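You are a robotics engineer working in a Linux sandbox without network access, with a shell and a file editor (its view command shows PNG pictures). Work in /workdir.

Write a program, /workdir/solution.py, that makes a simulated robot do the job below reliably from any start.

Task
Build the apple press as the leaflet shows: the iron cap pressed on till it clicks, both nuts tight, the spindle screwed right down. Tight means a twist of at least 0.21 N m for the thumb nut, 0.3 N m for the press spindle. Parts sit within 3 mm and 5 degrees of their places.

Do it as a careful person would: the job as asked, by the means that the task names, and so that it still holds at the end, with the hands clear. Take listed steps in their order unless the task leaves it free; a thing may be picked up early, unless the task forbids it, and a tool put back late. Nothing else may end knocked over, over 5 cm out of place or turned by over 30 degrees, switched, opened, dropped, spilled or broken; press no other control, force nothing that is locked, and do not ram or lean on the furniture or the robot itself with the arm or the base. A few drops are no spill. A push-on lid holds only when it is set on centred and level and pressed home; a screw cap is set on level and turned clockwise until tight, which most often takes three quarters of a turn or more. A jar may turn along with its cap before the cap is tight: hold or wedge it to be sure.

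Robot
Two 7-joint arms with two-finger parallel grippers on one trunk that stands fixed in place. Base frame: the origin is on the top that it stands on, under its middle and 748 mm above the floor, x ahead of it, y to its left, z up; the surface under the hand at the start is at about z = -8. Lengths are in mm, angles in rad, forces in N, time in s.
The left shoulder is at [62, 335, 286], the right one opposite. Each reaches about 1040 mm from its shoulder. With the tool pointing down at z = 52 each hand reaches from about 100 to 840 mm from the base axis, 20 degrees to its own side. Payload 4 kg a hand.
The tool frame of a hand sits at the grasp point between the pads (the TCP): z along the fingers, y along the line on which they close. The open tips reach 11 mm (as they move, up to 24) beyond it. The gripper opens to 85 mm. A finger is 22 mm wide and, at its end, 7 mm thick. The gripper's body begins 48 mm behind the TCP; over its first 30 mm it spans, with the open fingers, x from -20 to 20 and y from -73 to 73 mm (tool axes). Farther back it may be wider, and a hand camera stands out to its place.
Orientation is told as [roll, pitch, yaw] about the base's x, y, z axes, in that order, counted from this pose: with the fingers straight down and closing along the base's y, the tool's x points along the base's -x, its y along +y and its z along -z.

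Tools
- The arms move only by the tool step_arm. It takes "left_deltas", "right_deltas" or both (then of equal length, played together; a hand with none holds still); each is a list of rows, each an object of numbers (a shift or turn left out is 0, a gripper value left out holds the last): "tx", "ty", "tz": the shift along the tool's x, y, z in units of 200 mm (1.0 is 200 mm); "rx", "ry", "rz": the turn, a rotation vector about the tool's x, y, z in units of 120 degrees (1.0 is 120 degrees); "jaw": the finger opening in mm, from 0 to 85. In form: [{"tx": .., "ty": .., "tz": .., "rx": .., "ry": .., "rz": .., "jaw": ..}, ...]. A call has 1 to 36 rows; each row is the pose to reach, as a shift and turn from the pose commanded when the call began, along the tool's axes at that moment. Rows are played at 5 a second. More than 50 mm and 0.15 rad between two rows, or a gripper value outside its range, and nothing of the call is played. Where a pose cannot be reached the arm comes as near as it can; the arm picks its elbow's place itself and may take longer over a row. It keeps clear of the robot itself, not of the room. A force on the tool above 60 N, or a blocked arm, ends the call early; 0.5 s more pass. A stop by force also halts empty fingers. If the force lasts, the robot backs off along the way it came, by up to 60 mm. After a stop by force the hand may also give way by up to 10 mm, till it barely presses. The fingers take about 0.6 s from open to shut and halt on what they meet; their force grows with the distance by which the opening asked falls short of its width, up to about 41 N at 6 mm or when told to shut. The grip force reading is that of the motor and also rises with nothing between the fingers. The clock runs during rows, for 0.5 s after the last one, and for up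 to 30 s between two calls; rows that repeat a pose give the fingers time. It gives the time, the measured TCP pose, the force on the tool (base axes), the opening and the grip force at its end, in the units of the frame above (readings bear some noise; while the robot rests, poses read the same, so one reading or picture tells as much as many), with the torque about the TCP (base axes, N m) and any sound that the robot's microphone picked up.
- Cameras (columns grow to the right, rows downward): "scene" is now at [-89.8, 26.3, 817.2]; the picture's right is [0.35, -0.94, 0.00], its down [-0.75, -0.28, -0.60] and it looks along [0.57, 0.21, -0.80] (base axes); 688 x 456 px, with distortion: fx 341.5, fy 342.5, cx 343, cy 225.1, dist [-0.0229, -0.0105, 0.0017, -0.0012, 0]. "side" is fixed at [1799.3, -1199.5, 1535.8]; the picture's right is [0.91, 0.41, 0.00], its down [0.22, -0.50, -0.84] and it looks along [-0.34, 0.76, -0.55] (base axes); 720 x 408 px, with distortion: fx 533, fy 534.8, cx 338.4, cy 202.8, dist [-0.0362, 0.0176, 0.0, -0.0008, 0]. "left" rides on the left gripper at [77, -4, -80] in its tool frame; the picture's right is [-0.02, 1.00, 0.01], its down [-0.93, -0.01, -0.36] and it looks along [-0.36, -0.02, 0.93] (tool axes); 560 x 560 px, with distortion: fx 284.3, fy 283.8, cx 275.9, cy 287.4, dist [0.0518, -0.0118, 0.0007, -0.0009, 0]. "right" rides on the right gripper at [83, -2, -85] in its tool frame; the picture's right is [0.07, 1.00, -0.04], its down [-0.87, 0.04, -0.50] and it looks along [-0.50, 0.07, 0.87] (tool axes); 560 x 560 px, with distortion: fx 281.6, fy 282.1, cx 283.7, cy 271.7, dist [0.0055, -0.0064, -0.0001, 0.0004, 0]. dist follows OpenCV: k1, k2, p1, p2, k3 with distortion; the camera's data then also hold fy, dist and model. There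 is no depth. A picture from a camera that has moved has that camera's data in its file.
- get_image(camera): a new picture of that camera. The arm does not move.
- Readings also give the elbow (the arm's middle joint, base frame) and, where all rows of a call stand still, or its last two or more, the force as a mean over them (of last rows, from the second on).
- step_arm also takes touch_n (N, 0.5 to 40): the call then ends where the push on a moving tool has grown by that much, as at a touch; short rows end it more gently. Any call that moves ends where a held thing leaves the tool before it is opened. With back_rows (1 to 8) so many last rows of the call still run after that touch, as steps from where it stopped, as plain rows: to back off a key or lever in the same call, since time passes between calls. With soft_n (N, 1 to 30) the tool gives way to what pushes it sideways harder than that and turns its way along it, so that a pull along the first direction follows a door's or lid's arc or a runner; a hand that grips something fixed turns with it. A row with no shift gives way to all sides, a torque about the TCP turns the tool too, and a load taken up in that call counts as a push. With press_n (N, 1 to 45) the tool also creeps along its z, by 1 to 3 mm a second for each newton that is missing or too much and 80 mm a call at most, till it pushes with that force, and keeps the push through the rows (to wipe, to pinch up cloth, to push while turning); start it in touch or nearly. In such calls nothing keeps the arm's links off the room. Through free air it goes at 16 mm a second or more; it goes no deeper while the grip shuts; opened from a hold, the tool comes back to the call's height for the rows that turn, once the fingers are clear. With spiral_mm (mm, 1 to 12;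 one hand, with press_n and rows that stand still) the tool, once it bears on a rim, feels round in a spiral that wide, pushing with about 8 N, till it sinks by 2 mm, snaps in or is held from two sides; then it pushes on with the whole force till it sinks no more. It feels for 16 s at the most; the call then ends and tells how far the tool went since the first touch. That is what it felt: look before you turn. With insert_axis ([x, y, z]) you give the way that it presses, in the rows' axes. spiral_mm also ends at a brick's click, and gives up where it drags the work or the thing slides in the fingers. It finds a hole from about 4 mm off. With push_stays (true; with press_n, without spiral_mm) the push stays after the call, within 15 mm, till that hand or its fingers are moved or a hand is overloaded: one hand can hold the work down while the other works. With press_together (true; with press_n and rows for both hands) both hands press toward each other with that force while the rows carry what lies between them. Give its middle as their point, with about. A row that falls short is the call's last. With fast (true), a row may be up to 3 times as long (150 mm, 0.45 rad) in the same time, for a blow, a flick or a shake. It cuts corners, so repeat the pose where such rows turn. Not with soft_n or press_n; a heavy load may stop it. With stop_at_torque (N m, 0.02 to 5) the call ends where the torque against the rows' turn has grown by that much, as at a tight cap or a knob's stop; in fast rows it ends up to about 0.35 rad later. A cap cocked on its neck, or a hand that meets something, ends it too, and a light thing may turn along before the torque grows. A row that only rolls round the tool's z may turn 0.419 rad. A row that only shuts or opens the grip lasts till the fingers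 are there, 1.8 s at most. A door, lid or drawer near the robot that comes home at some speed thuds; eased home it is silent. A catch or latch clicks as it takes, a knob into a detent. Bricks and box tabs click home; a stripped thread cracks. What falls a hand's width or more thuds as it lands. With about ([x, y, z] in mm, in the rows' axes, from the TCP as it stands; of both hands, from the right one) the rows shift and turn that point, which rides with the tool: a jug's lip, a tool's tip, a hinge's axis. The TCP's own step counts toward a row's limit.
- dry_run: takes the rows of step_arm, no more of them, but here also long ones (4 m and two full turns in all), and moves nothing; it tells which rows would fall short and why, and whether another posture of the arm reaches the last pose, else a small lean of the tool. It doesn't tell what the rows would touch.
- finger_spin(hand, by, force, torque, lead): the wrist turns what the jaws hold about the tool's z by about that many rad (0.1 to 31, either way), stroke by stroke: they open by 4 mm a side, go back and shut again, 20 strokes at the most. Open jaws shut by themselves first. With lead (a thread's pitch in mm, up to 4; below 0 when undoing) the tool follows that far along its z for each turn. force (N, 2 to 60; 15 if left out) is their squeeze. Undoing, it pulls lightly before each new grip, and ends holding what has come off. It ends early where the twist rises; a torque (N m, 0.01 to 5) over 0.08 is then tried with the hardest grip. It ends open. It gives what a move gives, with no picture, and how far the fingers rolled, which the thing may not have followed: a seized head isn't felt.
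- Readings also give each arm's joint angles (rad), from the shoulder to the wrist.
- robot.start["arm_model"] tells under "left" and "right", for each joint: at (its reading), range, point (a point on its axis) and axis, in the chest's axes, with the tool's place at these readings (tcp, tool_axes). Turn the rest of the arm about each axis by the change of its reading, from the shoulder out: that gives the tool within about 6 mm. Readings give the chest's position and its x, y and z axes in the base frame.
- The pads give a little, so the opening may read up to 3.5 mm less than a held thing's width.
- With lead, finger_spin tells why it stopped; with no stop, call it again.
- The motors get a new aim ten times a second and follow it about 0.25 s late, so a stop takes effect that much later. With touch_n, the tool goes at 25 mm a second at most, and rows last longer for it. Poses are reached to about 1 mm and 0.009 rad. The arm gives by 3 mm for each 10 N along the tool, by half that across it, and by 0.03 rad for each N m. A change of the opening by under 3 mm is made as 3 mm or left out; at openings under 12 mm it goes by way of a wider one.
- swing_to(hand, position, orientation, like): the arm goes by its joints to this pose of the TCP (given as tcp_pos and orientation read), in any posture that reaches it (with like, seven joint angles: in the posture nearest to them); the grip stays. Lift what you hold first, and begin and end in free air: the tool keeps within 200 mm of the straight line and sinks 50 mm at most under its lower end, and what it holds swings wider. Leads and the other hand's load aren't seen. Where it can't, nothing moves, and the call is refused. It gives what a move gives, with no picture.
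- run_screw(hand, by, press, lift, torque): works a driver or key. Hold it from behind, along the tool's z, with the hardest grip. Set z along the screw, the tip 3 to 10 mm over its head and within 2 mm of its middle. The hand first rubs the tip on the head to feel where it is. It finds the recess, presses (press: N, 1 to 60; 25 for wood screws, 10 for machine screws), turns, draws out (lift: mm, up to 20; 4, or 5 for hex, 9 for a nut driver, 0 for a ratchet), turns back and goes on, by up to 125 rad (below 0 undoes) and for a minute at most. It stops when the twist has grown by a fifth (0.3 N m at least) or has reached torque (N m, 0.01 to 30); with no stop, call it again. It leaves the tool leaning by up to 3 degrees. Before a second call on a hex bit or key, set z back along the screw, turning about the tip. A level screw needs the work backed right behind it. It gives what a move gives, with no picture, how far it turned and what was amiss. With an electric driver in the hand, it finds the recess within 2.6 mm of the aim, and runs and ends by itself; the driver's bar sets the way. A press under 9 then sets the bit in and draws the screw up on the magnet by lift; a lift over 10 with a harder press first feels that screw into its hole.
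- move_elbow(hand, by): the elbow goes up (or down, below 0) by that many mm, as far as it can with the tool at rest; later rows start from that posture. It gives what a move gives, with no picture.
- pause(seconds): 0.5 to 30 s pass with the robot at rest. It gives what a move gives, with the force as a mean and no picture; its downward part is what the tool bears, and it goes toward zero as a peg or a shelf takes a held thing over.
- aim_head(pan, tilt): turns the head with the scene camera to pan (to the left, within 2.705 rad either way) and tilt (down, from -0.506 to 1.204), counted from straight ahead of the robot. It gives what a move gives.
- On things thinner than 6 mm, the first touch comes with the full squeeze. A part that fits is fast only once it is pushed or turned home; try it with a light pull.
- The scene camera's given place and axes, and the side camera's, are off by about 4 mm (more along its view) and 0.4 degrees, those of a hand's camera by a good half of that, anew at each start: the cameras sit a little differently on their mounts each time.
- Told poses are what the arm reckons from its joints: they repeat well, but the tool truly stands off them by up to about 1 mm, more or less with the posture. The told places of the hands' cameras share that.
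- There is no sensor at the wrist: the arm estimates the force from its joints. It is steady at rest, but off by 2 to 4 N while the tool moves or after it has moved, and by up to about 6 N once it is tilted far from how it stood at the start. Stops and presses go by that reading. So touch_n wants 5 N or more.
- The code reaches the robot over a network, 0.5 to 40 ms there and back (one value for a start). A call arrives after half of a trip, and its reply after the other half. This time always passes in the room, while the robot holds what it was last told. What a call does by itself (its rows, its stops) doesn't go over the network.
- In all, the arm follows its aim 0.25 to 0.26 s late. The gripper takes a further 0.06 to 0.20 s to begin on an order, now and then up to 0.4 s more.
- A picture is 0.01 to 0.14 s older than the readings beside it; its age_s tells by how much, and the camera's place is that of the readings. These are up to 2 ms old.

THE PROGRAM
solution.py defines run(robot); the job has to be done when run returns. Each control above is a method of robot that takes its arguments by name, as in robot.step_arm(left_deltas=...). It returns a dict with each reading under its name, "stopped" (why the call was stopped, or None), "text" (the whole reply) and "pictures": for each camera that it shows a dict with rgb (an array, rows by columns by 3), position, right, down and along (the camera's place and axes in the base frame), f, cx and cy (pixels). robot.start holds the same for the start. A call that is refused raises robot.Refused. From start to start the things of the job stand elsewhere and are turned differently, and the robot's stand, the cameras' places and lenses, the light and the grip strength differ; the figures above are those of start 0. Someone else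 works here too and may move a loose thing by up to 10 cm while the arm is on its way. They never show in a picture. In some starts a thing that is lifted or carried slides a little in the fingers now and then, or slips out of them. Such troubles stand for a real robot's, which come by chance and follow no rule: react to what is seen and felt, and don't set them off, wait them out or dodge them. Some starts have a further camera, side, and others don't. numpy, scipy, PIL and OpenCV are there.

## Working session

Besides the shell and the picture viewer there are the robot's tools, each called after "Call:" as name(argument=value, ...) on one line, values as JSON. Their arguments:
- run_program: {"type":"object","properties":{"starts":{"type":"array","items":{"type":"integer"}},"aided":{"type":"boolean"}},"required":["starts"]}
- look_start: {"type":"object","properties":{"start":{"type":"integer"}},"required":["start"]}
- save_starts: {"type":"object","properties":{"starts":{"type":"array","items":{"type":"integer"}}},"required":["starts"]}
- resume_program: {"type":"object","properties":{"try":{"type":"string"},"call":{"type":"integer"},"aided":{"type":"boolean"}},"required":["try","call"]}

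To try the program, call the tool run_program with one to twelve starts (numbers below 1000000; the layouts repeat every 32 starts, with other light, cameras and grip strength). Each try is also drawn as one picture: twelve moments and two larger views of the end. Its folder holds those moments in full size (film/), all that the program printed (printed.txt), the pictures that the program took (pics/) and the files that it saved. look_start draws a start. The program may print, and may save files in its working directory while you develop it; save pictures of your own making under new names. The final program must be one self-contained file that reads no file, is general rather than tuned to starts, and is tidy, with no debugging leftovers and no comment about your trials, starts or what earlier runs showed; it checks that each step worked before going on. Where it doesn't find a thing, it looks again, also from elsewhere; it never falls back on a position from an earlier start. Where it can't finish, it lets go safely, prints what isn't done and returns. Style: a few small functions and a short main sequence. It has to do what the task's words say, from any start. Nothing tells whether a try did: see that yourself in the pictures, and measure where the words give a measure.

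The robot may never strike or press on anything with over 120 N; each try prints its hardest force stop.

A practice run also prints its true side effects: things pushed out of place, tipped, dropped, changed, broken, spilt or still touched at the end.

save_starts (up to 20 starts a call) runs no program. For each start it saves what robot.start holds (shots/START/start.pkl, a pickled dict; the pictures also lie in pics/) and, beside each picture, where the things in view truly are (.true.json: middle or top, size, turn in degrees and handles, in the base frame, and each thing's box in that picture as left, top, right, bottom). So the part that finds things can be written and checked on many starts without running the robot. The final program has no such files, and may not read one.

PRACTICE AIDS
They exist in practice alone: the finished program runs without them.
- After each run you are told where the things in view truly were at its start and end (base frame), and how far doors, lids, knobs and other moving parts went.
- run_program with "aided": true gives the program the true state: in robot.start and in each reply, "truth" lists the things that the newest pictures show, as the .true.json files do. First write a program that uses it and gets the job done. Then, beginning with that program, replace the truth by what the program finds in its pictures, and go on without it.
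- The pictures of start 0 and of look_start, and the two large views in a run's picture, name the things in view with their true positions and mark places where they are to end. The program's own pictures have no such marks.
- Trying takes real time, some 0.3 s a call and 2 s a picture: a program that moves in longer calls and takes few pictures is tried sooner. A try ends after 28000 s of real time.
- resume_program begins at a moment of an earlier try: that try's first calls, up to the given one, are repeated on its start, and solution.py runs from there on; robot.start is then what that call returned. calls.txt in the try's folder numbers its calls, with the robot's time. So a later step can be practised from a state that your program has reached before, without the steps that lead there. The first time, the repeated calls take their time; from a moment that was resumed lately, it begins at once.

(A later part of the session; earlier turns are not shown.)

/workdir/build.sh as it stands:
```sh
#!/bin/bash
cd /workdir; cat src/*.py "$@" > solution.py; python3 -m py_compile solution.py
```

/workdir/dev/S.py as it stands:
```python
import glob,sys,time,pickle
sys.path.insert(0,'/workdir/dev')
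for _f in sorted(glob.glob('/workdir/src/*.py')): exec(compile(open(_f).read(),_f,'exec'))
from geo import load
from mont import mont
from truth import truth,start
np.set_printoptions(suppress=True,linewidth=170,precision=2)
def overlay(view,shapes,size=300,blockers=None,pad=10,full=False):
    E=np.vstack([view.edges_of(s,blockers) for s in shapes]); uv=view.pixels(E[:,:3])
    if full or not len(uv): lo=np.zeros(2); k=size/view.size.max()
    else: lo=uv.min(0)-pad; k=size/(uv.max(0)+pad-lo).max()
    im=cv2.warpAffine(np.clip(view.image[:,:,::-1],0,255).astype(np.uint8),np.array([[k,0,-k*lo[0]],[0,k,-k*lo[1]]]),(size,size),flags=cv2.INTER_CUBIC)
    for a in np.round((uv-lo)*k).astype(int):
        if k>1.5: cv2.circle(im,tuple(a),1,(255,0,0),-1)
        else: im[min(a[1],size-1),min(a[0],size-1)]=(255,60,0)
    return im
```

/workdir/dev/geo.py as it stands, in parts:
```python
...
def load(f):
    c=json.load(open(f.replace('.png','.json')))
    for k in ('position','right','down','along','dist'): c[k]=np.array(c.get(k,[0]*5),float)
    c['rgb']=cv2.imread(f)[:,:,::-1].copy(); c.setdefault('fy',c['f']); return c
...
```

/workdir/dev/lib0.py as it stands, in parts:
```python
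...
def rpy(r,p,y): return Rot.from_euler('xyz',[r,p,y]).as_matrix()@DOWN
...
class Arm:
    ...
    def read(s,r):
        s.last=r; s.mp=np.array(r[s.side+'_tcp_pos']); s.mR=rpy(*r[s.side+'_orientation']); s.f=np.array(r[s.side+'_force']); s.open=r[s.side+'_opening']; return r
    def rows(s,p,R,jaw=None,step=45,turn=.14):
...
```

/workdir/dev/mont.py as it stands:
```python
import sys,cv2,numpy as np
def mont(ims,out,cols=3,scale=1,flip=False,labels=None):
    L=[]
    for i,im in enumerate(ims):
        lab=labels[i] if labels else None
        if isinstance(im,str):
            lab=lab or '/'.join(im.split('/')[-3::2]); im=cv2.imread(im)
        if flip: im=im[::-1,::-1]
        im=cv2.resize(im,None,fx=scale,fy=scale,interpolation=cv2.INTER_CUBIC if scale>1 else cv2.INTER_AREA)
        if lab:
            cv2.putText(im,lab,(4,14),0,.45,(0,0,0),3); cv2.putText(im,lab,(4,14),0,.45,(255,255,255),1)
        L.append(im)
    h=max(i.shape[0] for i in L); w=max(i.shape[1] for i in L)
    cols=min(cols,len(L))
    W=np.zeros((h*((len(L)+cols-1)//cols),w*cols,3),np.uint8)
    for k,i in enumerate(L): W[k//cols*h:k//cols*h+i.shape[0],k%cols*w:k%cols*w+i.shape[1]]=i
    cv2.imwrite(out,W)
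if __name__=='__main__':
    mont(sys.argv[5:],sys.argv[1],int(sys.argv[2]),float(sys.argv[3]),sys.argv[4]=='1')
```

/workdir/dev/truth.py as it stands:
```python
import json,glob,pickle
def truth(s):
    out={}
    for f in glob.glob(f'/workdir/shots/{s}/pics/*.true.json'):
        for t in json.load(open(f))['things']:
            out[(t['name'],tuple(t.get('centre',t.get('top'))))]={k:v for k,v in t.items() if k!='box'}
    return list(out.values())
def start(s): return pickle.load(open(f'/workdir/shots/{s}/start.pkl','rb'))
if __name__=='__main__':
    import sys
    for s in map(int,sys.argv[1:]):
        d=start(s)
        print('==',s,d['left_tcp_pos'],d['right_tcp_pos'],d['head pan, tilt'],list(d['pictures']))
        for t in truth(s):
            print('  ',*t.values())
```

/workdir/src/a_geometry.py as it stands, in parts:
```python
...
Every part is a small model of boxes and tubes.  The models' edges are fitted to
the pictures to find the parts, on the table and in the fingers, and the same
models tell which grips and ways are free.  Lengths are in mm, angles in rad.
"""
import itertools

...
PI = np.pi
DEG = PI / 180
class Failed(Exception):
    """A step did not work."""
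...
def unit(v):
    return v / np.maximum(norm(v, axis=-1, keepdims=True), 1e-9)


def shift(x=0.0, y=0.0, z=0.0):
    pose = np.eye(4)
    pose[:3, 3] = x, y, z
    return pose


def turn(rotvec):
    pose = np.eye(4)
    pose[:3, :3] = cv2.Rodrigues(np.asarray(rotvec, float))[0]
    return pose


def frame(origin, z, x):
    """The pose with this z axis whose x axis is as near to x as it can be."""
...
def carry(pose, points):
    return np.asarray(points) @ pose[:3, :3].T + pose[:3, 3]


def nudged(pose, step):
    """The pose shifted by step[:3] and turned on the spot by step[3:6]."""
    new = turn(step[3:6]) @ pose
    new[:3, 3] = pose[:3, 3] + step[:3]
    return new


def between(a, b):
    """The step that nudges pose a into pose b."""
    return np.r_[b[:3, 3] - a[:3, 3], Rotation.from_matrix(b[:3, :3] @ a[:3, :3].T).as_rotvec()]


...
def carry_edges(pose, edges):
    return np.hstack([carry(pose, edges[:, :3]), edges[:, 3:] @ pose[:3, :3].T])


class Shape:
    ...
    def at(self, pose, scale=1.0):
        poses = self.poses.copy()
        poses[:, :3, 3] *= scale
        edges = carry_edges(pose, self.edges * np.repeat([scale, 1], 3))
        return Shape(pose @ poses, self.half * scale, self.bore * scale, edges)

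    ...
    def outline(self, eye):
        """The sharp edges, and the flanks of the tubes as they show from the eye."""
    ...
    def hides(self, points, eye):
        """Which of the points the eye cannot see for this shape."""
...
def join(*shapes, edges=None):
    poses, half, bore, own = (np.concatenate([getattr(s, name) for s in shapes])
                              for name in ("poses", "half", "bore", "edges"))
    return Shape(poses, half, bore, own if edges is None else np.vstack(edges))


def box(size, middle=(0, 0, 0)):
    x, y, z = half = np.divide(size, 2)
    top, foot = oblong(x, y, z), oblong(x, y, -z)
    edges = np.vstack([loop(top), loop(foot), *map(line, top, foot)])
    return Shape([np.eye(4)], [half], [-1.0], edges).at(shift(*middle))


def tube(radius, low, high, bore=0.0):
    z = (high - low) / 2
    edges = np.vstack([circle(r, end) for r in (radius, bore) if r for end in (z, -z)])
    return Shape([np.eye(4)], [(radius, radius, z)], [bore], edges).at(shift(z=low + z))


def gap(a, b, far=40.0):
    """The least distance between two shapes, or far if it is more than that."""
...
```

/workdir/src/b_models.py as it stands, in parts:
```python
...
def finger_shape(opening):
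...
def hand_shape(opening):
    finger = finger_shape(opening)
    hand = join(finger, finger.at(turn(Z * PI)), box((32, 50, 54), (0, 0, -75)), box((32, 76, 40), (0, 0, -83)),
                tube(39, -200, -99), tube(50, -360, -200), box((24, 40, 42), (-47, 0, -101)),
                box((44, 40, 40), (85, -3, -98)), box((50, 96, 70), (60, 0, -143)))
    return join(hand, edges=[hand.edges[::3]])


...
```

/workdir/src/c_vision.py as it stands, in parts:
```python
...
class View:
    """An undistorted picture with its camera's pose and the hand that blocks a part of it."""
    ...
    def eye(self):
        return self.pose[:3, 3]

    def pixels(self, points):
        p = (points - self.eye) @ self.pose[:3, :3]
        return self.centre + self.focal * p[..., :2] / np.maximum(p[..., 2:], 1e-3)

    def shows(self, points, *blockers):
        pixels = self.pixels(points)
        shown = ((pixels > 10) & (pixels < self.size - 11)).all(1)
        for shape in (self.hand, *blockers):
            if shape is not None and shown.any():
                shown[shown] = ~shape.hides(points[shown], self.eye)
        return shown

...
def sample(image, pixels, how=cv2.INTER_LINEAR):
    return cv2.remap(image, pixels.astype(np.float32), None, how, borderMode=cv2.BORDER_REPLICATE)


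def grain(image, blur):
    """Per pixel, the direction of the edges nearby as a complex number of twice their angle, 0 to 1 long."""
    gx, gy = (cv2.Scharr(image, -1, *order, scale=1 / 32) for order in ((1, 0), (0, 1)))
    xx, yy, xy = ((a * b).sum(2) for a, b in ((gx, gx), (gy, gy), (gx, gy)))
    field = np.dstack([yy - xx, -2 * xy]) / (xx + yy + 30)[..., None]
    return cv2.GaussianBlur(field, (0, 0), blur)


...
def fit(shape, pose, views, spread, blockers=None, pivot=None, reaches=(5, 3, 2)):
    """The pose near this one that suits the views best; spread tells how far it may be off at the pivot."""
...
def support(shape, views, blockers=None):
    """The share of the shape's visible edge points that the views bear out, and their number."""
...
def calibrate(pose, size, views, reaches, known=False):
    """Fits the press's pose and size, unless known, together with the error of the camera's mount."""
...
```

```bash
cd /workdir; cat >> src/c_vision.py <<'E'
def plane_grid(area, half, cell):
    xs, ys = (np.arange(-h, h + 0.1, cell) for h in half)
    return carry(area, np.dstack([*np.meshgrid(xs, ys), np.zeros((len(ys), len(xs)))]))


def grain_on(grid, views):
    """The edge directions that the views agree on in the plane of the grid."""
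    total, count = 0, 0
    for view in views:
        coarse = grid[::4, ::4]
        shown = view.shows(coarse.reshape(-1, 3)).reshape(coarse.shape[:2]).astype(np.float32)
        shown = cv2.resize(shown, grid.shape[1::-1])[..., None]
        total = total + grain(sample(view.image, view.pixels(grid)), 0.8) * shown
        count = count + shown
    return total / (count + 0.7)


def candidates(shape, views, area, half, headings, most, cell=1.5):
    """The poses in the area where the shape's outline from above shows best in the views."""
    above = 1e5 * Z + (3, 2, 0)
    edges = shape.outline(above)
    edges = edges[~shape.hides(edges[:, :3], above) & (np.abs(edges[:, 5]) < 0.5)]
    covered = (norm(edges[:, None, :2] - edges[:, :2], axis=2) < 1) & (edges[:, None, 2] < edges[:, 2] - 1)
    edges = edges[~covered.any(1)]
    levels = np.round((edges[:, 2] - edges[:, 2].max()) / 10)
    grid = plane_grid(area, half, cell)
    fields = {level: grain_on(grid + Z * edges[levels == level, 2].mean(), views) for level in np.unique(levels)}
    radius = int(norm(edges[:, :2], axis=1).max() / cell) + 2
    scores = np.zeros((len(headings), *grid.shape[:2]), np.float32)
    for score, heading in zip(scores, headings):
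        for level, field in fields.items():
            turned = carry_edges(turn(Z * heading), edges[levels == level])
            columns, rows = (np.round(turned[:, :2] / cell).astype(int) + radius).T
            angles = 2 * np.arctan2(turned[:, 4], turned[:, 3])
            for channel, weights in enumerate((np.cos(angles), np.sin(angles))):
                kernel = np.zeros((2 * radius + 1,) * 2, np.float32)
                np.add.at(kernel, (rows, columns), weights / len(edges))
                score += cv2.filter2D(field[..., channel], -1, kernel, borderType=cv2.BORDER_CONSTANT)
    best = scores.max(0)
    peaks = np.argwhere(best == cv2.dilate(best, np.ones((7, 7), np.uint8)))
    peaks = peaks[np.argsort(-best[tuple(peaks.T)])[:most]]
    return [frame(grid[r, c], Z, area[:3, 0]) @ turn(Z * headings[scores[:, r, c].argmax()]) for r, c in peaks]


def greenest_spot(views):
    """Where the views show the most of the press's dark green over the table."""
    grid = plane_grid(shift(500, 0, 40), (400, 650), 5)
    total = 0
    for view in views:
        shown = view.shows(grid.reshape(-1, 3)).reshape(grid.shape[:2])
        red, green, blue = np.log(sample(view.image, view.pixels(grid)).clip(0) + 8).transpose(2, 0, 1)
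        total = total + np.minimum(green - red + 0.05, blue - red + 0.2).clip(0, 0.3) * (green > blue) * shown
    total = cv2.blur(total, (25, 25))
    return grid[np.unravel_index(total.argmax(), total.shape)]


E
cat > src/d_arm.py <<'E'
# ---------------------------------------------------------------- arms

UPPER_ARM, FOREARM, HAND = 421.0, 314.4, 309.6


class Arm:
    """One arm.  A stance is its wrist's radius, bearing and height, the tool's axis and the wrist's roll."""

    def __init__(self, robot, side):
        self.robot, self.side = robot, side
        joints = robot.start["arm_model"][side]["point"]
        self.shoulder = np.r_[joints[0][:2], joints[1][2]] + robot.start["chest position"]
        self.mount_error, self.calibrated = np.eye(4), False
        self.note(robot.start)
        self.jaw = min(self.opening, 85)

    def note(self, reply):
        read = {name: np.array(reply[f"{self.side}_{name}"])
                for name in ("tcp_pos", "orientation", "force", "torque", "opening", "elbow")}
        self.pose = shift(*read["tcp_pos"])
        self.pose[:3, :3] = Rotation.from_euler("xyz", read["orientation"]).as_matrix() * (-1, 1, -1)
        self.force, self.torque, self.elbow = read["force"], read["torque"], read["elbow"]
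        self.opening, self.reply = float(read["opening"]), reply
        return reply

    def rows(self, poses):
        steps = (between(np.eye(4), inv(self.pose) @ pose) / np.repeat([200, 120 * DEG], 3) for pose in poses)
        return [dict(zip(("tx", "ty", "tz", "rx", "ry", "rz"), step.tolist()), jaw=float(self.jaw)) for step in steps]

    def play(self, poses, **options):
        for first in range(0, len(poses), 36):
            rows = self.rows(poses[first:first + 36])
            if self.note(self.robot.step_arm(**{f"{self.side}_deltas": rows}, **options))["stopped"]:
                break
        return self.reply

    def slide(self, goal, pace=20.0, **options):
        """Moves straight to the goal, by pace mm a row."""
        step = between(self.pose, goal)
        count = int(max(norm(step[:3]), 330 * norm(step[3:])) / pace) + 1
        return self.play([nudged(self.pose, step * (k + 1) / count) for k in range(count)], **options)

    def lift(self, height, pace=20.0, **options):
        return self.slide(shift(z=height) @ self.pose, pace, **options)

    def set_jaw(self, opening):
        self.jaw = np.clip(opening, 0, 85)
        self.play([self.pose])

    def view(self):
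        picture = self.robot.get_image(camera=self.side)["pictures"][self.side]
        view = View(picture, self.mount_error, hand_shape(self.opening).at(self.pose))
        self.mount = inv(self.pose) @ view.pose
        return view

    def elbow_for(self, wrist):
        span = norm(wrist - self.shoulder)
        ahead = unit(wrist - self.shoulder)
        along = (UPPER_ARM ** 2 - FOREARM ** 2 + span ** 2) / (2 * span)
        return self.shoulder + ahead * along + unit(Z - ahead * ahead[2]) * np.sqrt(max(UPPER_ARM ** 2 - along ** 2, 0))

    def unrolled(self, wrist, axis):
        """The tool's pose with the last joint in the middle of its range."""
        return frame(wrist + HAND * axis, axis, wrist - self.elbow_for(wrist))

    def stance(self, pose):
        axis = pose[:3, 2]
        wrist = pose[:3, 3] - HAND * axis
        x, y = (wrist - self.shoulder)[:2]
        rolled = pose[:3, 0] @ self.unrolled(wrist, axis)[:3, :3]
        bearing = np.arctan2(y, x)
        return np.r_[np.hypot(x, y), bearing, wrist[2], axis @ turn(Z * bearing)[:3, :3],
                     np.arctan2(rolled[1], rolled[0])]

    def pose_at(self, stance):
        swung = turn(Z * stance[1])[:3, :3]
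        wrist = self.shoulder * (1, 1, 0) + swung[:, 0] * stance[0] + Z * stance[2]
        return self.unrolled(wrist, swung @ unit(stance[3:6])) @ turn(Z * stance[6])

    def leeway(self, stance):
        """About how many mm the stance is from the end of the arm's reach; below 0 beyond it."""
        wrist = self.shoulder * (1, 1, 0) + (stance[0], 0, stance[2])
        span, forearm, axis = norm(wrist - self.shoulder), unit(wrist - self.elbow_for(wrist)), unit(stance[3:6])
        bend, hinge = np.arccos(np.clip(forearm @ axis, -1, 1)), unit(np.cross(forearm, axis))
        return min(728 - span, span - 265, stance[0] - 190,
                   200 * min(2.0 - bend, bend - 0.3, hinge[1] + 0.3, 2.9 - abs(stance[6])))

    def reaches(self, pose):
        return self.leeway(self.stance(pose)) > 0

    def raised(self, stance, height):
        """The stance with the TCP at least this high, drawn in or out as far as the reach asks."""
        stance = stance + np.eye(7)[2] * max(0, height - self.pose_at(stance)[2, 3])
        while self.leeway(stance) < 0 and abs(stance[0] - 380) > 10:
            stance[0] += 10 * np.sign(380 - stance[0])
        return stance

    def leg(self, a, b, pace):
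        """Stances from a to b, in steps that move no point of the hand by much more than pace."""
        turned = abs(b[1] - a[1]) + abs(b[6] - a[6]) + 2 * norm(b[3:6] - a[3:6])
        length = norm((b - a)[:3] * (1, max(a[0], b[0]), 1)) + 130 * turned
        return np.linspace(a, b, int(length / pace) + 2)

    def leg_is_free(self, a, b, body, room, need):
        stances, k = self.leg(a, b, 4), 0
        while k < len(stances):
            clear = gap(body.at(self.pose_at(stances[k])), room)
            if clear < need or self.leeway(stances[k]) < min(self.leeway(a), self.leeway(b), 0) - 4:
                return False
            k += max(2, int((clear - need / 2) / 4))
        return True

    def route(self, goal, body, room):
        """The corners of a free way up, across and down to the goal."""
        ends = self.stance(self.pose), self.stance(goal)
        needs = [min(14, 0.6 * clear, clear - 1) for clear in (gap(body.at(p), room) for p in (self.pose, goal))]
        lowest = min(self.pose[2, 3], goal[2, 3])
        for across, height in itertools.product((18, 6), np.arange(lowest, max(lowest + 1, 470), 25)):
            up, down = (self.raised(end, height) for end in ends)
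            legs = (up, down, across), (ends[0], up, needs[0]), (down, ends[1], needs[1])
            if all(self.leg_is_free(a, b, body, room, need) for a, b, need in legs):
                return [ends[0], up, down, ends[1]]
        raise Failed("no free way for the arm")

    def follow(self, corners):
        poses = [self.pose]
        for a, b in zip(corners, corners[1:]):
            if not np.allclose(a, b):
                fine = [self.pose_at(stance) for stance in self.leg(a, b, 2)]
                for pose in fine:
                    step, left = between(poses[-1], pose), norm(pose[:3, 3] - fine[-1][:3, 3])
                    if norm(step[:3]) > min(44, 12 + left) or norm(step[3:]) > 0.125:
                        poses.append(pose)
                poses.append(fine[-1])
        self.play(poses[1:])

    def raise_elbow(self):
        sag = self.elbow_for(carry(self.pose, -HAND * Z))[2] - self.elbow[2]
        if sag > 15:
            self.note(self.robot.move_elbow(hand=self.side, by=float(sag)))


E
cat > src/e_bench.py <<'E'
# ---------------------------------------------------------------- the bench

class Part:
    def __init__(self, kind, pose, size):
        self.kind, self.pose, self.shape = kind, pose, SHAPES[kind].at(np.eye(4), size)
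        self.built_in = False


class Bench:
    """What is known of the press and its parts, and the arms that work among them, one at a time."""

    def __init__(self, robot):
        self.robot = robot
        self.arms = [Arm(robot, side) for side in ("left", "right")]
        self.arm = self.arms[0]
        self.press, self.size = None, 1.0
        self.parts, self.views = [], []
        self.held, self.hold = None, None

    def spot(self, x=0.0, y=0.0, z=0.0):
        """The pose of a place given in the press's frame at size 1."""
        return self.press @ shift(*np.multiply((x, y, z), self.size))

    def things(self, without=None):
        fixed = join(PRESS, HOLDERS, STAND.at(STAND_PLACE), BOARD, TABLE).at(self.press, self.size)
        return join(fixed, *(p.shape.at(p.pose) for p in self.parts if p not in (without, self.held)))

    def room(self, without=None):
        """All that a hand keeps clear of, with the arms' feet and the space behind the board, where the leaflet is."""
        feet = [tube(55, 0, 340).at(shift(*arm.shoulder[:2])) for arm in self.arms]
        if self.press is None:
            return join(*feet, box((3000, 3000, 420)))
        leaflet = box((300, 1300, 360), (-150, -530, 180)).at(self.spot(-180) @ turn(Y * -25 * DEG))
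        return join(*feet, leaflet, self.things(without))

    def body(self, arm):
        hand = hand_shape(max(arm.opening, arm.jaw))
        return join(hand, self.held.shape.at(self.hold)) if self.held and arm is self.arm else hand

    def travel(self, goal, arm=None):
        arm = arm or self.arm
        for _ in range(3):
            arm.raise_elbow()
            arm.follow(arm.route(goal, self.body(arm), self.room()))
            off = between(arm.pose, goal)
            if norm(off[:3]) < 4 and norm(off[3:]) < 0.03:
                return
            print("travel off", off.round(2), arm.reply["stopped"], [k for k in arm.reply["text"].split("\n") if "reach" in k])
        raise Failed("the arm did not get there")

    def park(self, arm):
        self.travel(arm.pose_at(np.r_[370, np.sign(arm.shoulder[1]) * 1.15, 650, -Z, arm.stance(arm.pose)[6]]), arm)

    def use(self, arm):
        if arm is not self.arm:
            self.park(self.arm)
            self.arm = arm
        if not arm.calibrated:
            arm.calibrated = True
            views = self.circle_press()
            arm.mount_error = calibrate(self.press, self.size, views, (6, 4, 3, 2, 2), known=True)[2]

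    def viewpoint(self, arm, target, eye):
        """A free pose in reach from which the arm's camera sees the target, and how far it is from the eye."""
        body, room, roll = self.body(arm), self.room(), arm.stance(arm.pose)[6]
        easy = arm.shoulder + unit((eye - arm.shoulder) * (1, 1, 0)) * 420 + 60 * Z
        for share in np.arange(0, 1.01, 0.1):
            place, options = eye + (easy - eye) * share, []
            for spin, nod in itertools.product(np.arange(0, 2 * PI, PI / 8), (0, -0.3)):
                pose = frame(place, target - place, Y) @ turn(Z * spin) @ turn(X * nod) @ inv(arm.mount)
                stance = arm.stance(pose)
                if arm.leeway(stance) > 0:
                    options.append((np.arccos(-pose[2, 2]) + 0.1 * abs(stance[6] - roll) - nod, pose))
            for _, pose in sorted(options, key=lambda option: option[0]):
                if gap(body.at(pose), room) > 20:
                    return pose, norm(place - eye)
        return None, np.inf

    def look(self, target, eye, any_arm=False):
        options = [(*self.viewpoint(arm, target, eye), arm) for arm in (self.arms if any_arm else [self.arm])]
        pose, _, arm = min(options, key=lambda option: option[1] + 50 * (option[2] is not self.arm))
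        if pose is None:
            raise Failed("no place to look from")
        self.use(arm)
        self.travel(pose)
        return arm.view()

    def circle_press(self):
        return [self.look(self.spot(z=RIM)[:3, 3], self.spot(x, y, z)[:3, 3])
                for x, y, z in ((-110, 0, 270), (20, -130, 360), (110, 0, 270), (20, 130, 360))]

    def find_press(self):
        views = [View(self.robot.start["pictures"]["scene"]), *(arm.view() for arm in self.arms)]
        spot = greenest_spot(views)
        self.park(self.arms[1])
        self.arm.calibrated = True
        views = [self.look(spot, spot + offset) for offset in ((60, 60, 340), (-60, 60, 340))]
        found = []
        for height in (-3, 6, 15):
            for pose in candidates(PRESS.at(np.eye(4), 0.97), views, shift(*spot[:2], height), (200, 200),
                                   np.arange(0, 2 * PI, 3 * DEG), 1):
                pose, size, _ = calibrate(pose, 0.97, [copy.copy(v) for v in views], (6, 4, 3, 2))
                found.append((support(PRESS.at(pose, size), views)[0], pose, size))
        print([round(f[0], 2) for f in found])
        _, self.press, self.size = max(found, key=lambda f: f[0])
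        views += self.circle_press()
        self.press, self.size, self.arm.mount_error = calibrate(self.press, self.size, views, (8, 6, 4, 3, 2, 2))
        self.views = views


E
sed -i 's/^import itertools/import copy\nimport itertools/' src/a_geometry.py
cat > dev/hooks.py <<'E'
# ---- dev hooks
import pickle, time
np.set_printoptions(suppress=True, linewidth=170, precision=2)
def vec(p): return (between(np.eye(4), p) * [1, 1, 1, 57.3, 57.3, 57.3]).round(2)
NAMES = {"oak stave": "stave", "drain ring": "ring", "spout sieve": "sieve", "basket hoop": "hoop", "wooden plunger": "plunger", "cross beam": "beam", "iron cap": "cap"}
def truth_parts(things, size):
    out = []
    for t in things:
        if t["name"] in NAMES:
            out.append(Part(NAMES[t["name"]], shift(*t["centre"][:2], t["foot_top_z"][0]) @ turn(Z * t["yaw"] * DEG), size))
    return out
def extra(r): return [l for l in r["text"].split("\n") if not l.startswith(("left_", "right_", "chest", "head", "time", "left joints", "right joints"))]
def say(arm, tag, goal=None):
    r = arm.reply
    print(f"{r['time_s']:6.1f} {tag}", "" if goal is None else (between(goal, arm.pose) * [1, 1, 1, 57.3, 57.3, 57.3]).round(2), "f", arm.force, "t", arm.torque, "o", arm.opening, r[arm.side + "_gripper_force"], extra(r))
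E
cat > dev/x1.py <<'E'
def run(robot):
    b = Bench(robot)
    t = time.process_time(); b.find_press(); a = b.arm
    print(vec(b.press), b.size, vec(a.mount_error), time.process_time() - t, a.reply["left_joint angles"], a.stance(a.pose))
    b.parts = truth_parts(robot.start["truth"], b.size)
    get = lambda k: [p for p in b.parts if p.kind == k][0]
    def down(p, yaw): return frame(p, -Z, (np.cos(yaw), np.sin(yaw), 0))
    yaw = np.arctan2(b.press[1, 0], b.press[0, 0])
    ring = get("ring")
    g = down(ring.pose[:3, 3] + Z * (24.4 + 2), yaw)
    a.jaw = 0; b.travel(shift(z=50) @ g); say(a, "above", shift(z=50) @ g)
    v = a.view(); p = fit(ring.shape, ring.pose, [v], [3, 3, .1, 0, 0, 0]); print(vec(p))
    g = down(p[:3, 3] + Z * (24.4 + 2), yaw)
    a.slide(g, 10); say(a, "in", g)
    a.set_jaw(19); say(a, "open", g); a.view()
    a.lift(40, 8); say(a, "up"); a.view()
    print([t for t in robot.get_image(camera="left")["truth"] if "ring" in t["name"]])
    b.held, b.hold = ring, inv(g) @ p
    goal = down(b.spot(z=FLOOR)[:3, 3] + Z * 26.4, yaw)
    b.travel(shift(z=40) @ goal); say(a, "hover", shift(z=40) @ goal)
    for k in range(3): a.slide(shift(z=25) @ goal); say(a, "hover", shift(z=25) @ goal)
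    print([t for t in robot.get_image(camera="left")["truth"] if "ring" in t["name"]])
    a.slide(shift(z=-3) @ goal, 3, touch_n=6); say(a, "seat", goal)
    a.set_jaw(0); a.lift(50); b.held = None
    print([t for t in robot.get_image(camera="left")["truth"] if "ring" in t["name"]])
    ring.pose = b.spot(z=FLOOR)
    for kind, off, tipz, op in (("hoop", 56, 3, 35), ("cap", 0, 2, 55)):
        part = get(kind)
        g = down(part.pose[:3, 3] + Z * (24 + tipz), yaw) @ shift(y=-off)
        a.jaw = op; b.travel(shift(z=50) @ g); a.slide(g, 10); say(a, kind, g); a.set_jaw(0); say(a, "shut", g)
        a.lift(60); say(a, "up"); b.held, b.hold = part, inv(g) @ part.pose
        print([t for t in robot.get_image(camera="left")["truth"] if kind in t["name"]])
        show = frame((420, 130, 400), (0, -1, -.35), (1, 0, 0))
        b.travel(show); r = b.arms[1]; c = (show @ b.hold)[:3, 3]
        b.travel(b.viewpoint(r, c, c + (0, -230, 20))[0], r); r.view()
        print([t for t in robot.get_image(camera="left")["truth"] if kind in t["name"]])
        b.park(r); b.travel(shift(z=50) @ g); a.slide(g, 10); a.set_jaw(op); a.lift(60); b.held = None
E
./build.sh dev/hooks.py dev/x1.py
```

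```text
(no output)
```

Call:
run_program(starts=[0], aided=true)

```text
start 0: the program ran to its end; ended at 120 s after 62 calls; force stops 0; side effects: none; picture: runs/007_start0/film.png
truly, at the start (base frame, mm): oak stave middle [570.0, -75.0, 59.0], turned 94.0 degrees; oak stave middle [566.0, -31.0, 59.0], turned -85.0 degrees; oak stave middle [562.0, 14.0, 59.0], turned -85.0 degrees; oak stave middle [558.0, 58.0, 59.0], turned -85.0 degrees; oak stave middle [531.0, 115.0, 59.0], turned 94.0 degrees; oak stave middle [469.0, -84.0, 59.0], turned -85.0 degrees; oak stave middle [443.0, -47.0, 59.0], turned 92.0 degrees; oak stave middle [460.0, 4.0, 59.0], turned -87.0 degrees; oak stave middle [456.0, 49.0, 59.0], turned -85.0 degrees; oak stave middle [452.0, 93.0, 59.0], turned -85.0 degrees; drain ring middle [574.0, 477.0, 8.0], turned -161.0 degrees; spout sieve middle [630.0, 398.0, 25.0], turned -84.0 degrees; basket hoop middle [420.0, 460.0, 12.0], turned 169.0 degrees; wooden plunger middle [318.0, 626.0, 60.0], turned 106.0 degrees; cross beam middle [621.0, -108.0, 14.0], turned -82.0 degrees; iron cap middle [609.0, 551.0, 11.0], turned -56.0 degrees
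truly, at the end (base frame, mm): oak stave middle [570.0, -75.0, 59.0], turned 94.0 degrees; oak stave middle [566.0, -31.0, 59.0], turned -85.0 degrees; oak stave middle [562.0, 14.0, 59.0], turned -85.0 degrees; oak stave middle [558.0, 58.0, 59.0], turned -85.0 degrees; oak stave middle [531.0, 115.0, 59.0], turned 94.0 degrees; oak stave middle [469.0, -84.0, 59.0], turned -85.0 degrees; oak stave middle [443.0, -47.0, 59.0], turned 92.0 degrees; oak stave middle [460.0, 4.0, 59.0], turned -87.0 degrees; oak stave middle [456.0, 49.0, 59.0], turned -85.0 degrees; oak stave middle [452.0, 93.0, 59.0], turned -85.0 degrees; drain ring middle [475.0, 262.0, 35.0], turned -160.0 degrees; spout sieve middle [630.0, 398.0, 25.0], turned -84.0 degrees; basket hoop middle [422.0, 461.0, 12.0], turned 171.0 degrees; wooden plunger middle [318.0, 626.0, 60.0], turned 106.0 degrees; cross beam middle [621.0, -108.0, 14.0], turned -82.0 degrees; iron cap middle [610.0, 551.0, 11.0], turned -56.0 degrees
-0.92  0.28  0.14  0.1 ] f [ 1.1 -0.1  0.8] t [-0.05  0.16  0.06] o 0.0 30.4 []
  45.5 open [-0.37  0.02  0.28  0.28  0.14  0.1 ] f [ 1.2 -0.2  1.3] t [-0.01  0.2   0.04] o 18.8 0.2 []
  47.2 up  f [ 1.3 -0.2 -1. ] t [ 0.    0.29 -0.04] o 18.8 0.0 []
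[{'name': 'drain ring', 'centre': [574.0, 477.0, 47.0], 'size': [84.0, 84.0, 9.0], 'yaw': -160.0, 'tilt': 0, 'foot_top_z': [43.0, 52.0]}]
  51.4 hover [-1.96  0.89 -0.12 -0.27 -0.25 -0.42] f [0.8 0.1 0.6] t [0.01 0.12 0.18] o 18.8 0.1 []
  52.1 hover [ 0.34 -0.21  0.28  0.17  0.01  0.21] f [ 0.1 -1.2 -0.2] t [ 0.12 -0.02  0.18] o 18.8 0.1 []
  52.9 hover [ 0.04 -0.41 -0.02  0.17  0.01  0.1 ] f [ 0.1 -1.1 -0.2] t [ 0.12 -0.03  0.19] o 18.8 0.0 []
  53.6 hover [ 0.04 -0.31 -0.02  0.17  0.01  0.1 ] f [ 0.2 -1.2 -0.1] t [0.13 0.   0.19] o 18.8 0.0 []
[{'name': 'drain ring', 'centre': [475.0, 262.0, 60.0], 'size': [84.0, 84.0, 9.0], 'yaw': -160.0, 'tilt': 0, 'foot_top_z': [56.0, 65.0]}]
  56.5 seat [-0.06 -0.01 -0.52 -0.13  0.22 -0.02] f [ 1.3 -1.4  1.3] t [0.31 0.27 0.23] o 18.8 0.1 ["stopped in row 10 (left hand): the force on the tool changed by as much as was asked; the commanded pose now lies on the row's line, as far along as the tool got"]
[{'name': 'drain ring', 'centre': [475.0, 262.0, 35.0], 'size': [84.0, 84.0, 9.0], 'yaw': -160.0, 'tilt': 0, 'foot_top_z': [31.0, 39.0]}]
  64.4 hoop [-0.11  0.2  -0.2   0.02 -0.23 -0.02] f [ 1.3 -1.4  0.8] t [0.24 0.26 0.11] o 34.8 0.0 []
  65.5 shut [ 0.29  0.2   0.9   0.14 -0.28 -0.02] f [ 1.5 -0.4  1.8] t [0.22 0.14 0.09] o 14.8 40.6 []
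  66.8 up  f [ 0.2 -0.8 -0.7] t [0.27 0.08 0.05] o 14.8 40.2 []
[{'name': 'basket hoop', 'centre': [422.0, 460.0, 72.0], 'size': [127.0, 125.0, 16.0], 'yaw': 171.0, 'tilt': 0, 'foot_top_z': [63.0, 81.0]}]
[{'name': 'basket hoop', 'centre': [419.0, 94.0, 446.0], 'size': [127.0, 125.0, 16.0], 'yaw': 175.0, 'tilt': 71, 'foot_top_z': [371.0, 521.0]}]
travel off [ 1.84 -1.12  4.   -0.01  0.    0.  ] None []
  95.5 cap [-0.8  -0.1   0.2  -0.39 -0.15 -0.42] f [ 0.7 -1.1  0.9] t [0.22 0.12 0.1 ] o 54.8 0.0 []
  97.0 shut [ 0.   -0.7   0.2  -0.34 -0.03 -0.3 ] f [ 0.4 -1.   0.8] t [0.16 0.13 0.09] o 34.4 40.0 []
  98.3 up  f [ 1.6  0.3 -1.3] t [0.01 0.25 0.07] o 34.4 40.4 []
[{'name': 'iron cap', 'centre': [609.0, 550.0, 70.0], 'size': [35.0, 35.0, 15.0], 'yaw': -56.0, 'tilt': 0, 'foot_top_z': [63.0, 78.0]}]
[{'name': 'iron cap', 'centre': [420.0, 111.0, 392.0], 'size': [35.0, 35.0, 15.0], 'yaw': -32.0, 'tilt': 70, 'foot_top_z': [367.0, 417.0]}]
```

```bash
cd /workdir; head -5 runs/007_start0/printed.txt; P=(runs/007_start0/pics/*right.png); Q=(runs/007_start0/pics/*left.png); echo ${P[@]: -2}; python3 dev/mont.py view/a.png 3 1.1 1 ${P[@]: -2} ${Q[@]: -4:1}; cat > dev/t2.py <<'E'
from S import *
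f=sorted(glob.glob('/workdir/runs/007_start0/pics/*right.png'))[-2:]
e=nudged(np.eye(4),np.array([.37,-2.14,.64,-.0055,-.0003,.0018]))
from scipy.signal import find_peaks
for f,c,R,h in zip(f,([419,94,446.],[420,111,392.]),(63.5,17.4),(16.5,14.5)):
    v=View(load(f),e); p=frame(c,(0,1,.35),X)@shift(z=-h/2)
    p=fit(tube(R,0,h),p,[v],[.7,.7,.7,.01,.01,.01])
    a=np.linspace(0,2*PI,90); r=np.arange(R*.6,R+2,.1)
    pr=sample(v.image,v.pixels(carry(p,np.dstack([np.outer(np.cos(a),r),np.outer(np.sin(a),r),np.zeros((90,len(r)))]))),cv2.INTER_CUBIC)
    g=norm(np.gradient(pr,axis=1),axis=2).mean(0); k=find_peaks(g)[0]; print(r[k]/.969,g[k])
E
python3 dev/t2.py
```

```text
[np.float64(0.39), np.float64(0.38), np.float64(0.37)]
[475.36 262.01   4.82   0.     0.     4.81] 0.9677638802358678 [ 2.84  2.71 -1.53 -0.17 -0.24  0.23] 8.806560343000001 [0.496, 0.365, 0.665, 1.59, -0.253, 1.286, -1.377] [433.28  -0.03 582.28  -0.01  -0.02  -1.    -1.61]
  42.5 above [ 0.4   0.1   0.1  -0.23 -0.02  0.1 ] f [1.2 0.2 0.5] t [-0.02  0.25  0.08] o 0.0 30.0 []
[ 573.47  476.98    4.02   -0.     -0.   -161.01]
  44.3 in [-0.27  0.12 -0.92  0.28  0.14  0.1 ] f [ 1.1 -0.1  0.8] t [-0.05  0.16  0.06] o 0.0 30.4 []
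runs/007_start0/pics/051_right.png runs/007_start0/pics/070_right.png
[40.04 40.97 41.28 41.49 41.8  42.52 45.51 45.82 46.34 46.96 48.5  48.71 49.54 50.36 53.46 55.01 55.62 56.04 56.76 58.62 59.44 60.99 61.2  63.16 65.53] [1.36 1.78 1.8  1.83 1.82 2.18 1.79 1.77 1.85 1.75 1.05 1.06 1.1  0.98 2.7  1.54 1.56 1.53 1.62 1.21 0.95 1.22 1.24 4.11 2.85]
[11.39 11.7  12.32 14.28 17.89] [0.4  0.39 0.41 1.98 8.32]
```

View /workdir/view/a.png

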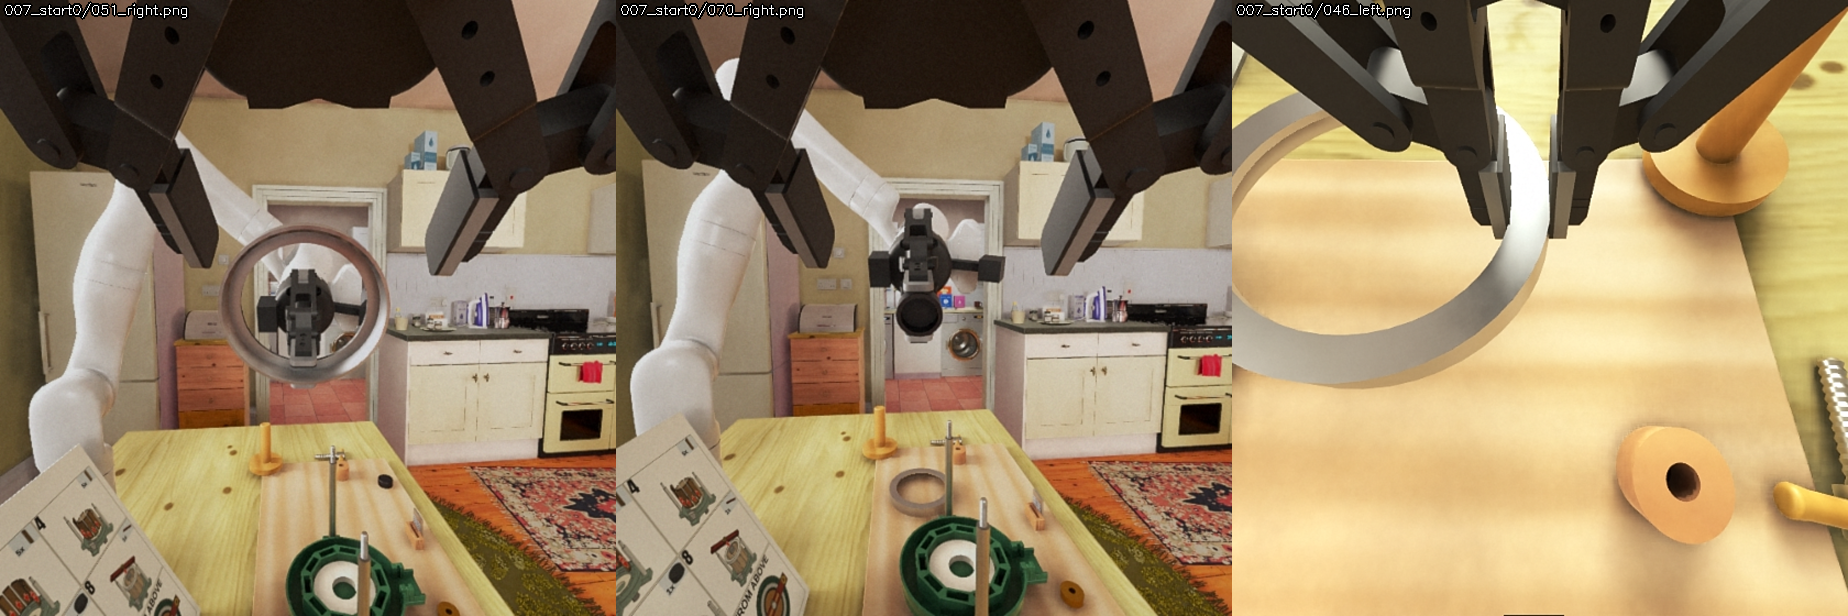

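```bash
cd /workdir; cat > dev/t3.py <<'E'
from S import *
F=sorted(glob.glob('/workdir/runs/007_start0/pics/*left.png')); print([f[-12:-9] for f in F])
d=start(0); from lib0 import rpy
T=shift(*d['left_tcp_pos']); T[:3,:3]=rpy(*d['left_orientation']); M=inv(T)@View(d['pictures']['left']).pose
def V(f,o=85,e=np.eye(4)):
    c=load(f); tool=View(c).pose@inv(M); v=View(c,e,hand_shape(o).at(tool)); v.tool=tool; return v
vec=lambda p:(between(np.eye(4), p) * [1, 1, 1, 57.3, 57.3, 57.3]).round(2)
for use in (F[2:8],F[1:8],F[1:8]+[f'/workdir/runs/005_start0/pics/{n:03d}_left.png' for n in (33,35,42,46,53)]):
    W=[V(f) for f in use]; p,s,e=calibrate(shift(478,260,3)@turn(Z*.09),.97,W,(7,5,4,3,2,2)); print(vec(p),s,vec(e),[support(PRESS.at(p,s),[v])[0].round(2) for v in W])
    print([ (between(p,fit(PRESS.at(np.eye(4),s),p,[v],[2,2,2,0,0,.02]))[[0,1,2,5]]*[1,1,1,57.3]).round(2).tolist() for v in W])
I=[overlay(v,[PRESS.at(p,s)],450,full=True) for v in W[1:5]]
for f,o in ((F[4],85.2),(F[-4],14.8)):
    v=V(f,o,e); v.hand=None; I.append(overlay(v,[join(finger_shape(o),finger_shape(o).at(turn(Z*PI))).at(v.tool)],900,full=True)[450:])
cv2.imwrite('/workdir/view/a.png',np.vstack([np.hstack(I[:4]),np.hstack(I[4:])]))
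E
python3 dev/t3.py
```

```text
['000', '001', '006', '008', '012', '015', '017', '020', '022', '026', '028', '029', '035', '040', '046', '052', '066', '071']
[475.36 262.     4.83   0.     0.     4.81] 0.967755735226852 [ 2.84  2.71 -1.53 -0.17 -0.24  0.23] [np.float64(0.81), np.float64(0.82), np.float64(0.85), np.float64(0.81), np.float64(0.85), np.float64(0.82)]
[[0.05, 0.09, 0.09, -0.02], [0.14, 0.06, -0.17, 0.04], [-0.02, -0.03, -0.07, 0.0], [-0.08, 0.1, -0.04, -0.01], [0.06, -0.0, -0.03, -0.03], [-0.09, -0.19, 0.13, 0.05]]
[475.36 262.02   4.09   0.     0.     5.28] 0.9676808257254618 [ 2.14  2.23 -0.77 -0.21 -0.1  -0.22] [np.float64(0.8), np.float64(0.81), np.float64(0.81), np.float64(0.85), np.float64(0.8), np.float64(0.85), np.float64(0.81)]
[[-0.2, 0.14, 0.23, -0.01], [0.09, 0.11, 0.04, -0.04], [0.17, 0.17, -0.17, 0.03], [0.02, -0.16, -0.09, 0.07], [-0.16, 0.1, -0.03, -0.03], [0.01, 0.09, -0.05, 0.05], [-0.01, -0.25, 0.12, 0.04]]
[475.37 262.08   3.29   0.     0.     5.33] 0.9701714829903049 [ 1.75  1.95 -0.95 -0.22 -0.01 -0.25] [np.float64(0.8), np.float64(0.81), np.float64(0.8), np.float64(0.83), np.float64(0.8), np.float64(0.85), np.float64(0.8), np.float64(0.8), np.float64(0.84), np.float64(0.73), np.float64(0.77), np.float64(0.83)]
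[[0.01, -0.29, -0.27, 0.0], [0.13, 0.07, -0.07, -0.09], [0.21, 0.22, -0.24, -0.0], [-0.01, -0.23, 0.09, 0.03], [-0.19, 0.09, -0.09, 0.0], [0.02, 0.04, 0.13, 0.02], [0.03, -0.36, 0.11, 0.05], [-0.07, 0.12, -0.55, -0.01], [-0.05, 0.08, 0.06, -0.0], [-0.19, -0.26, 0.02, 0.09], [0.21, 0.25, -0.17, -0.02], [-0.06, -0.05, -0.16, 0.04]]
```

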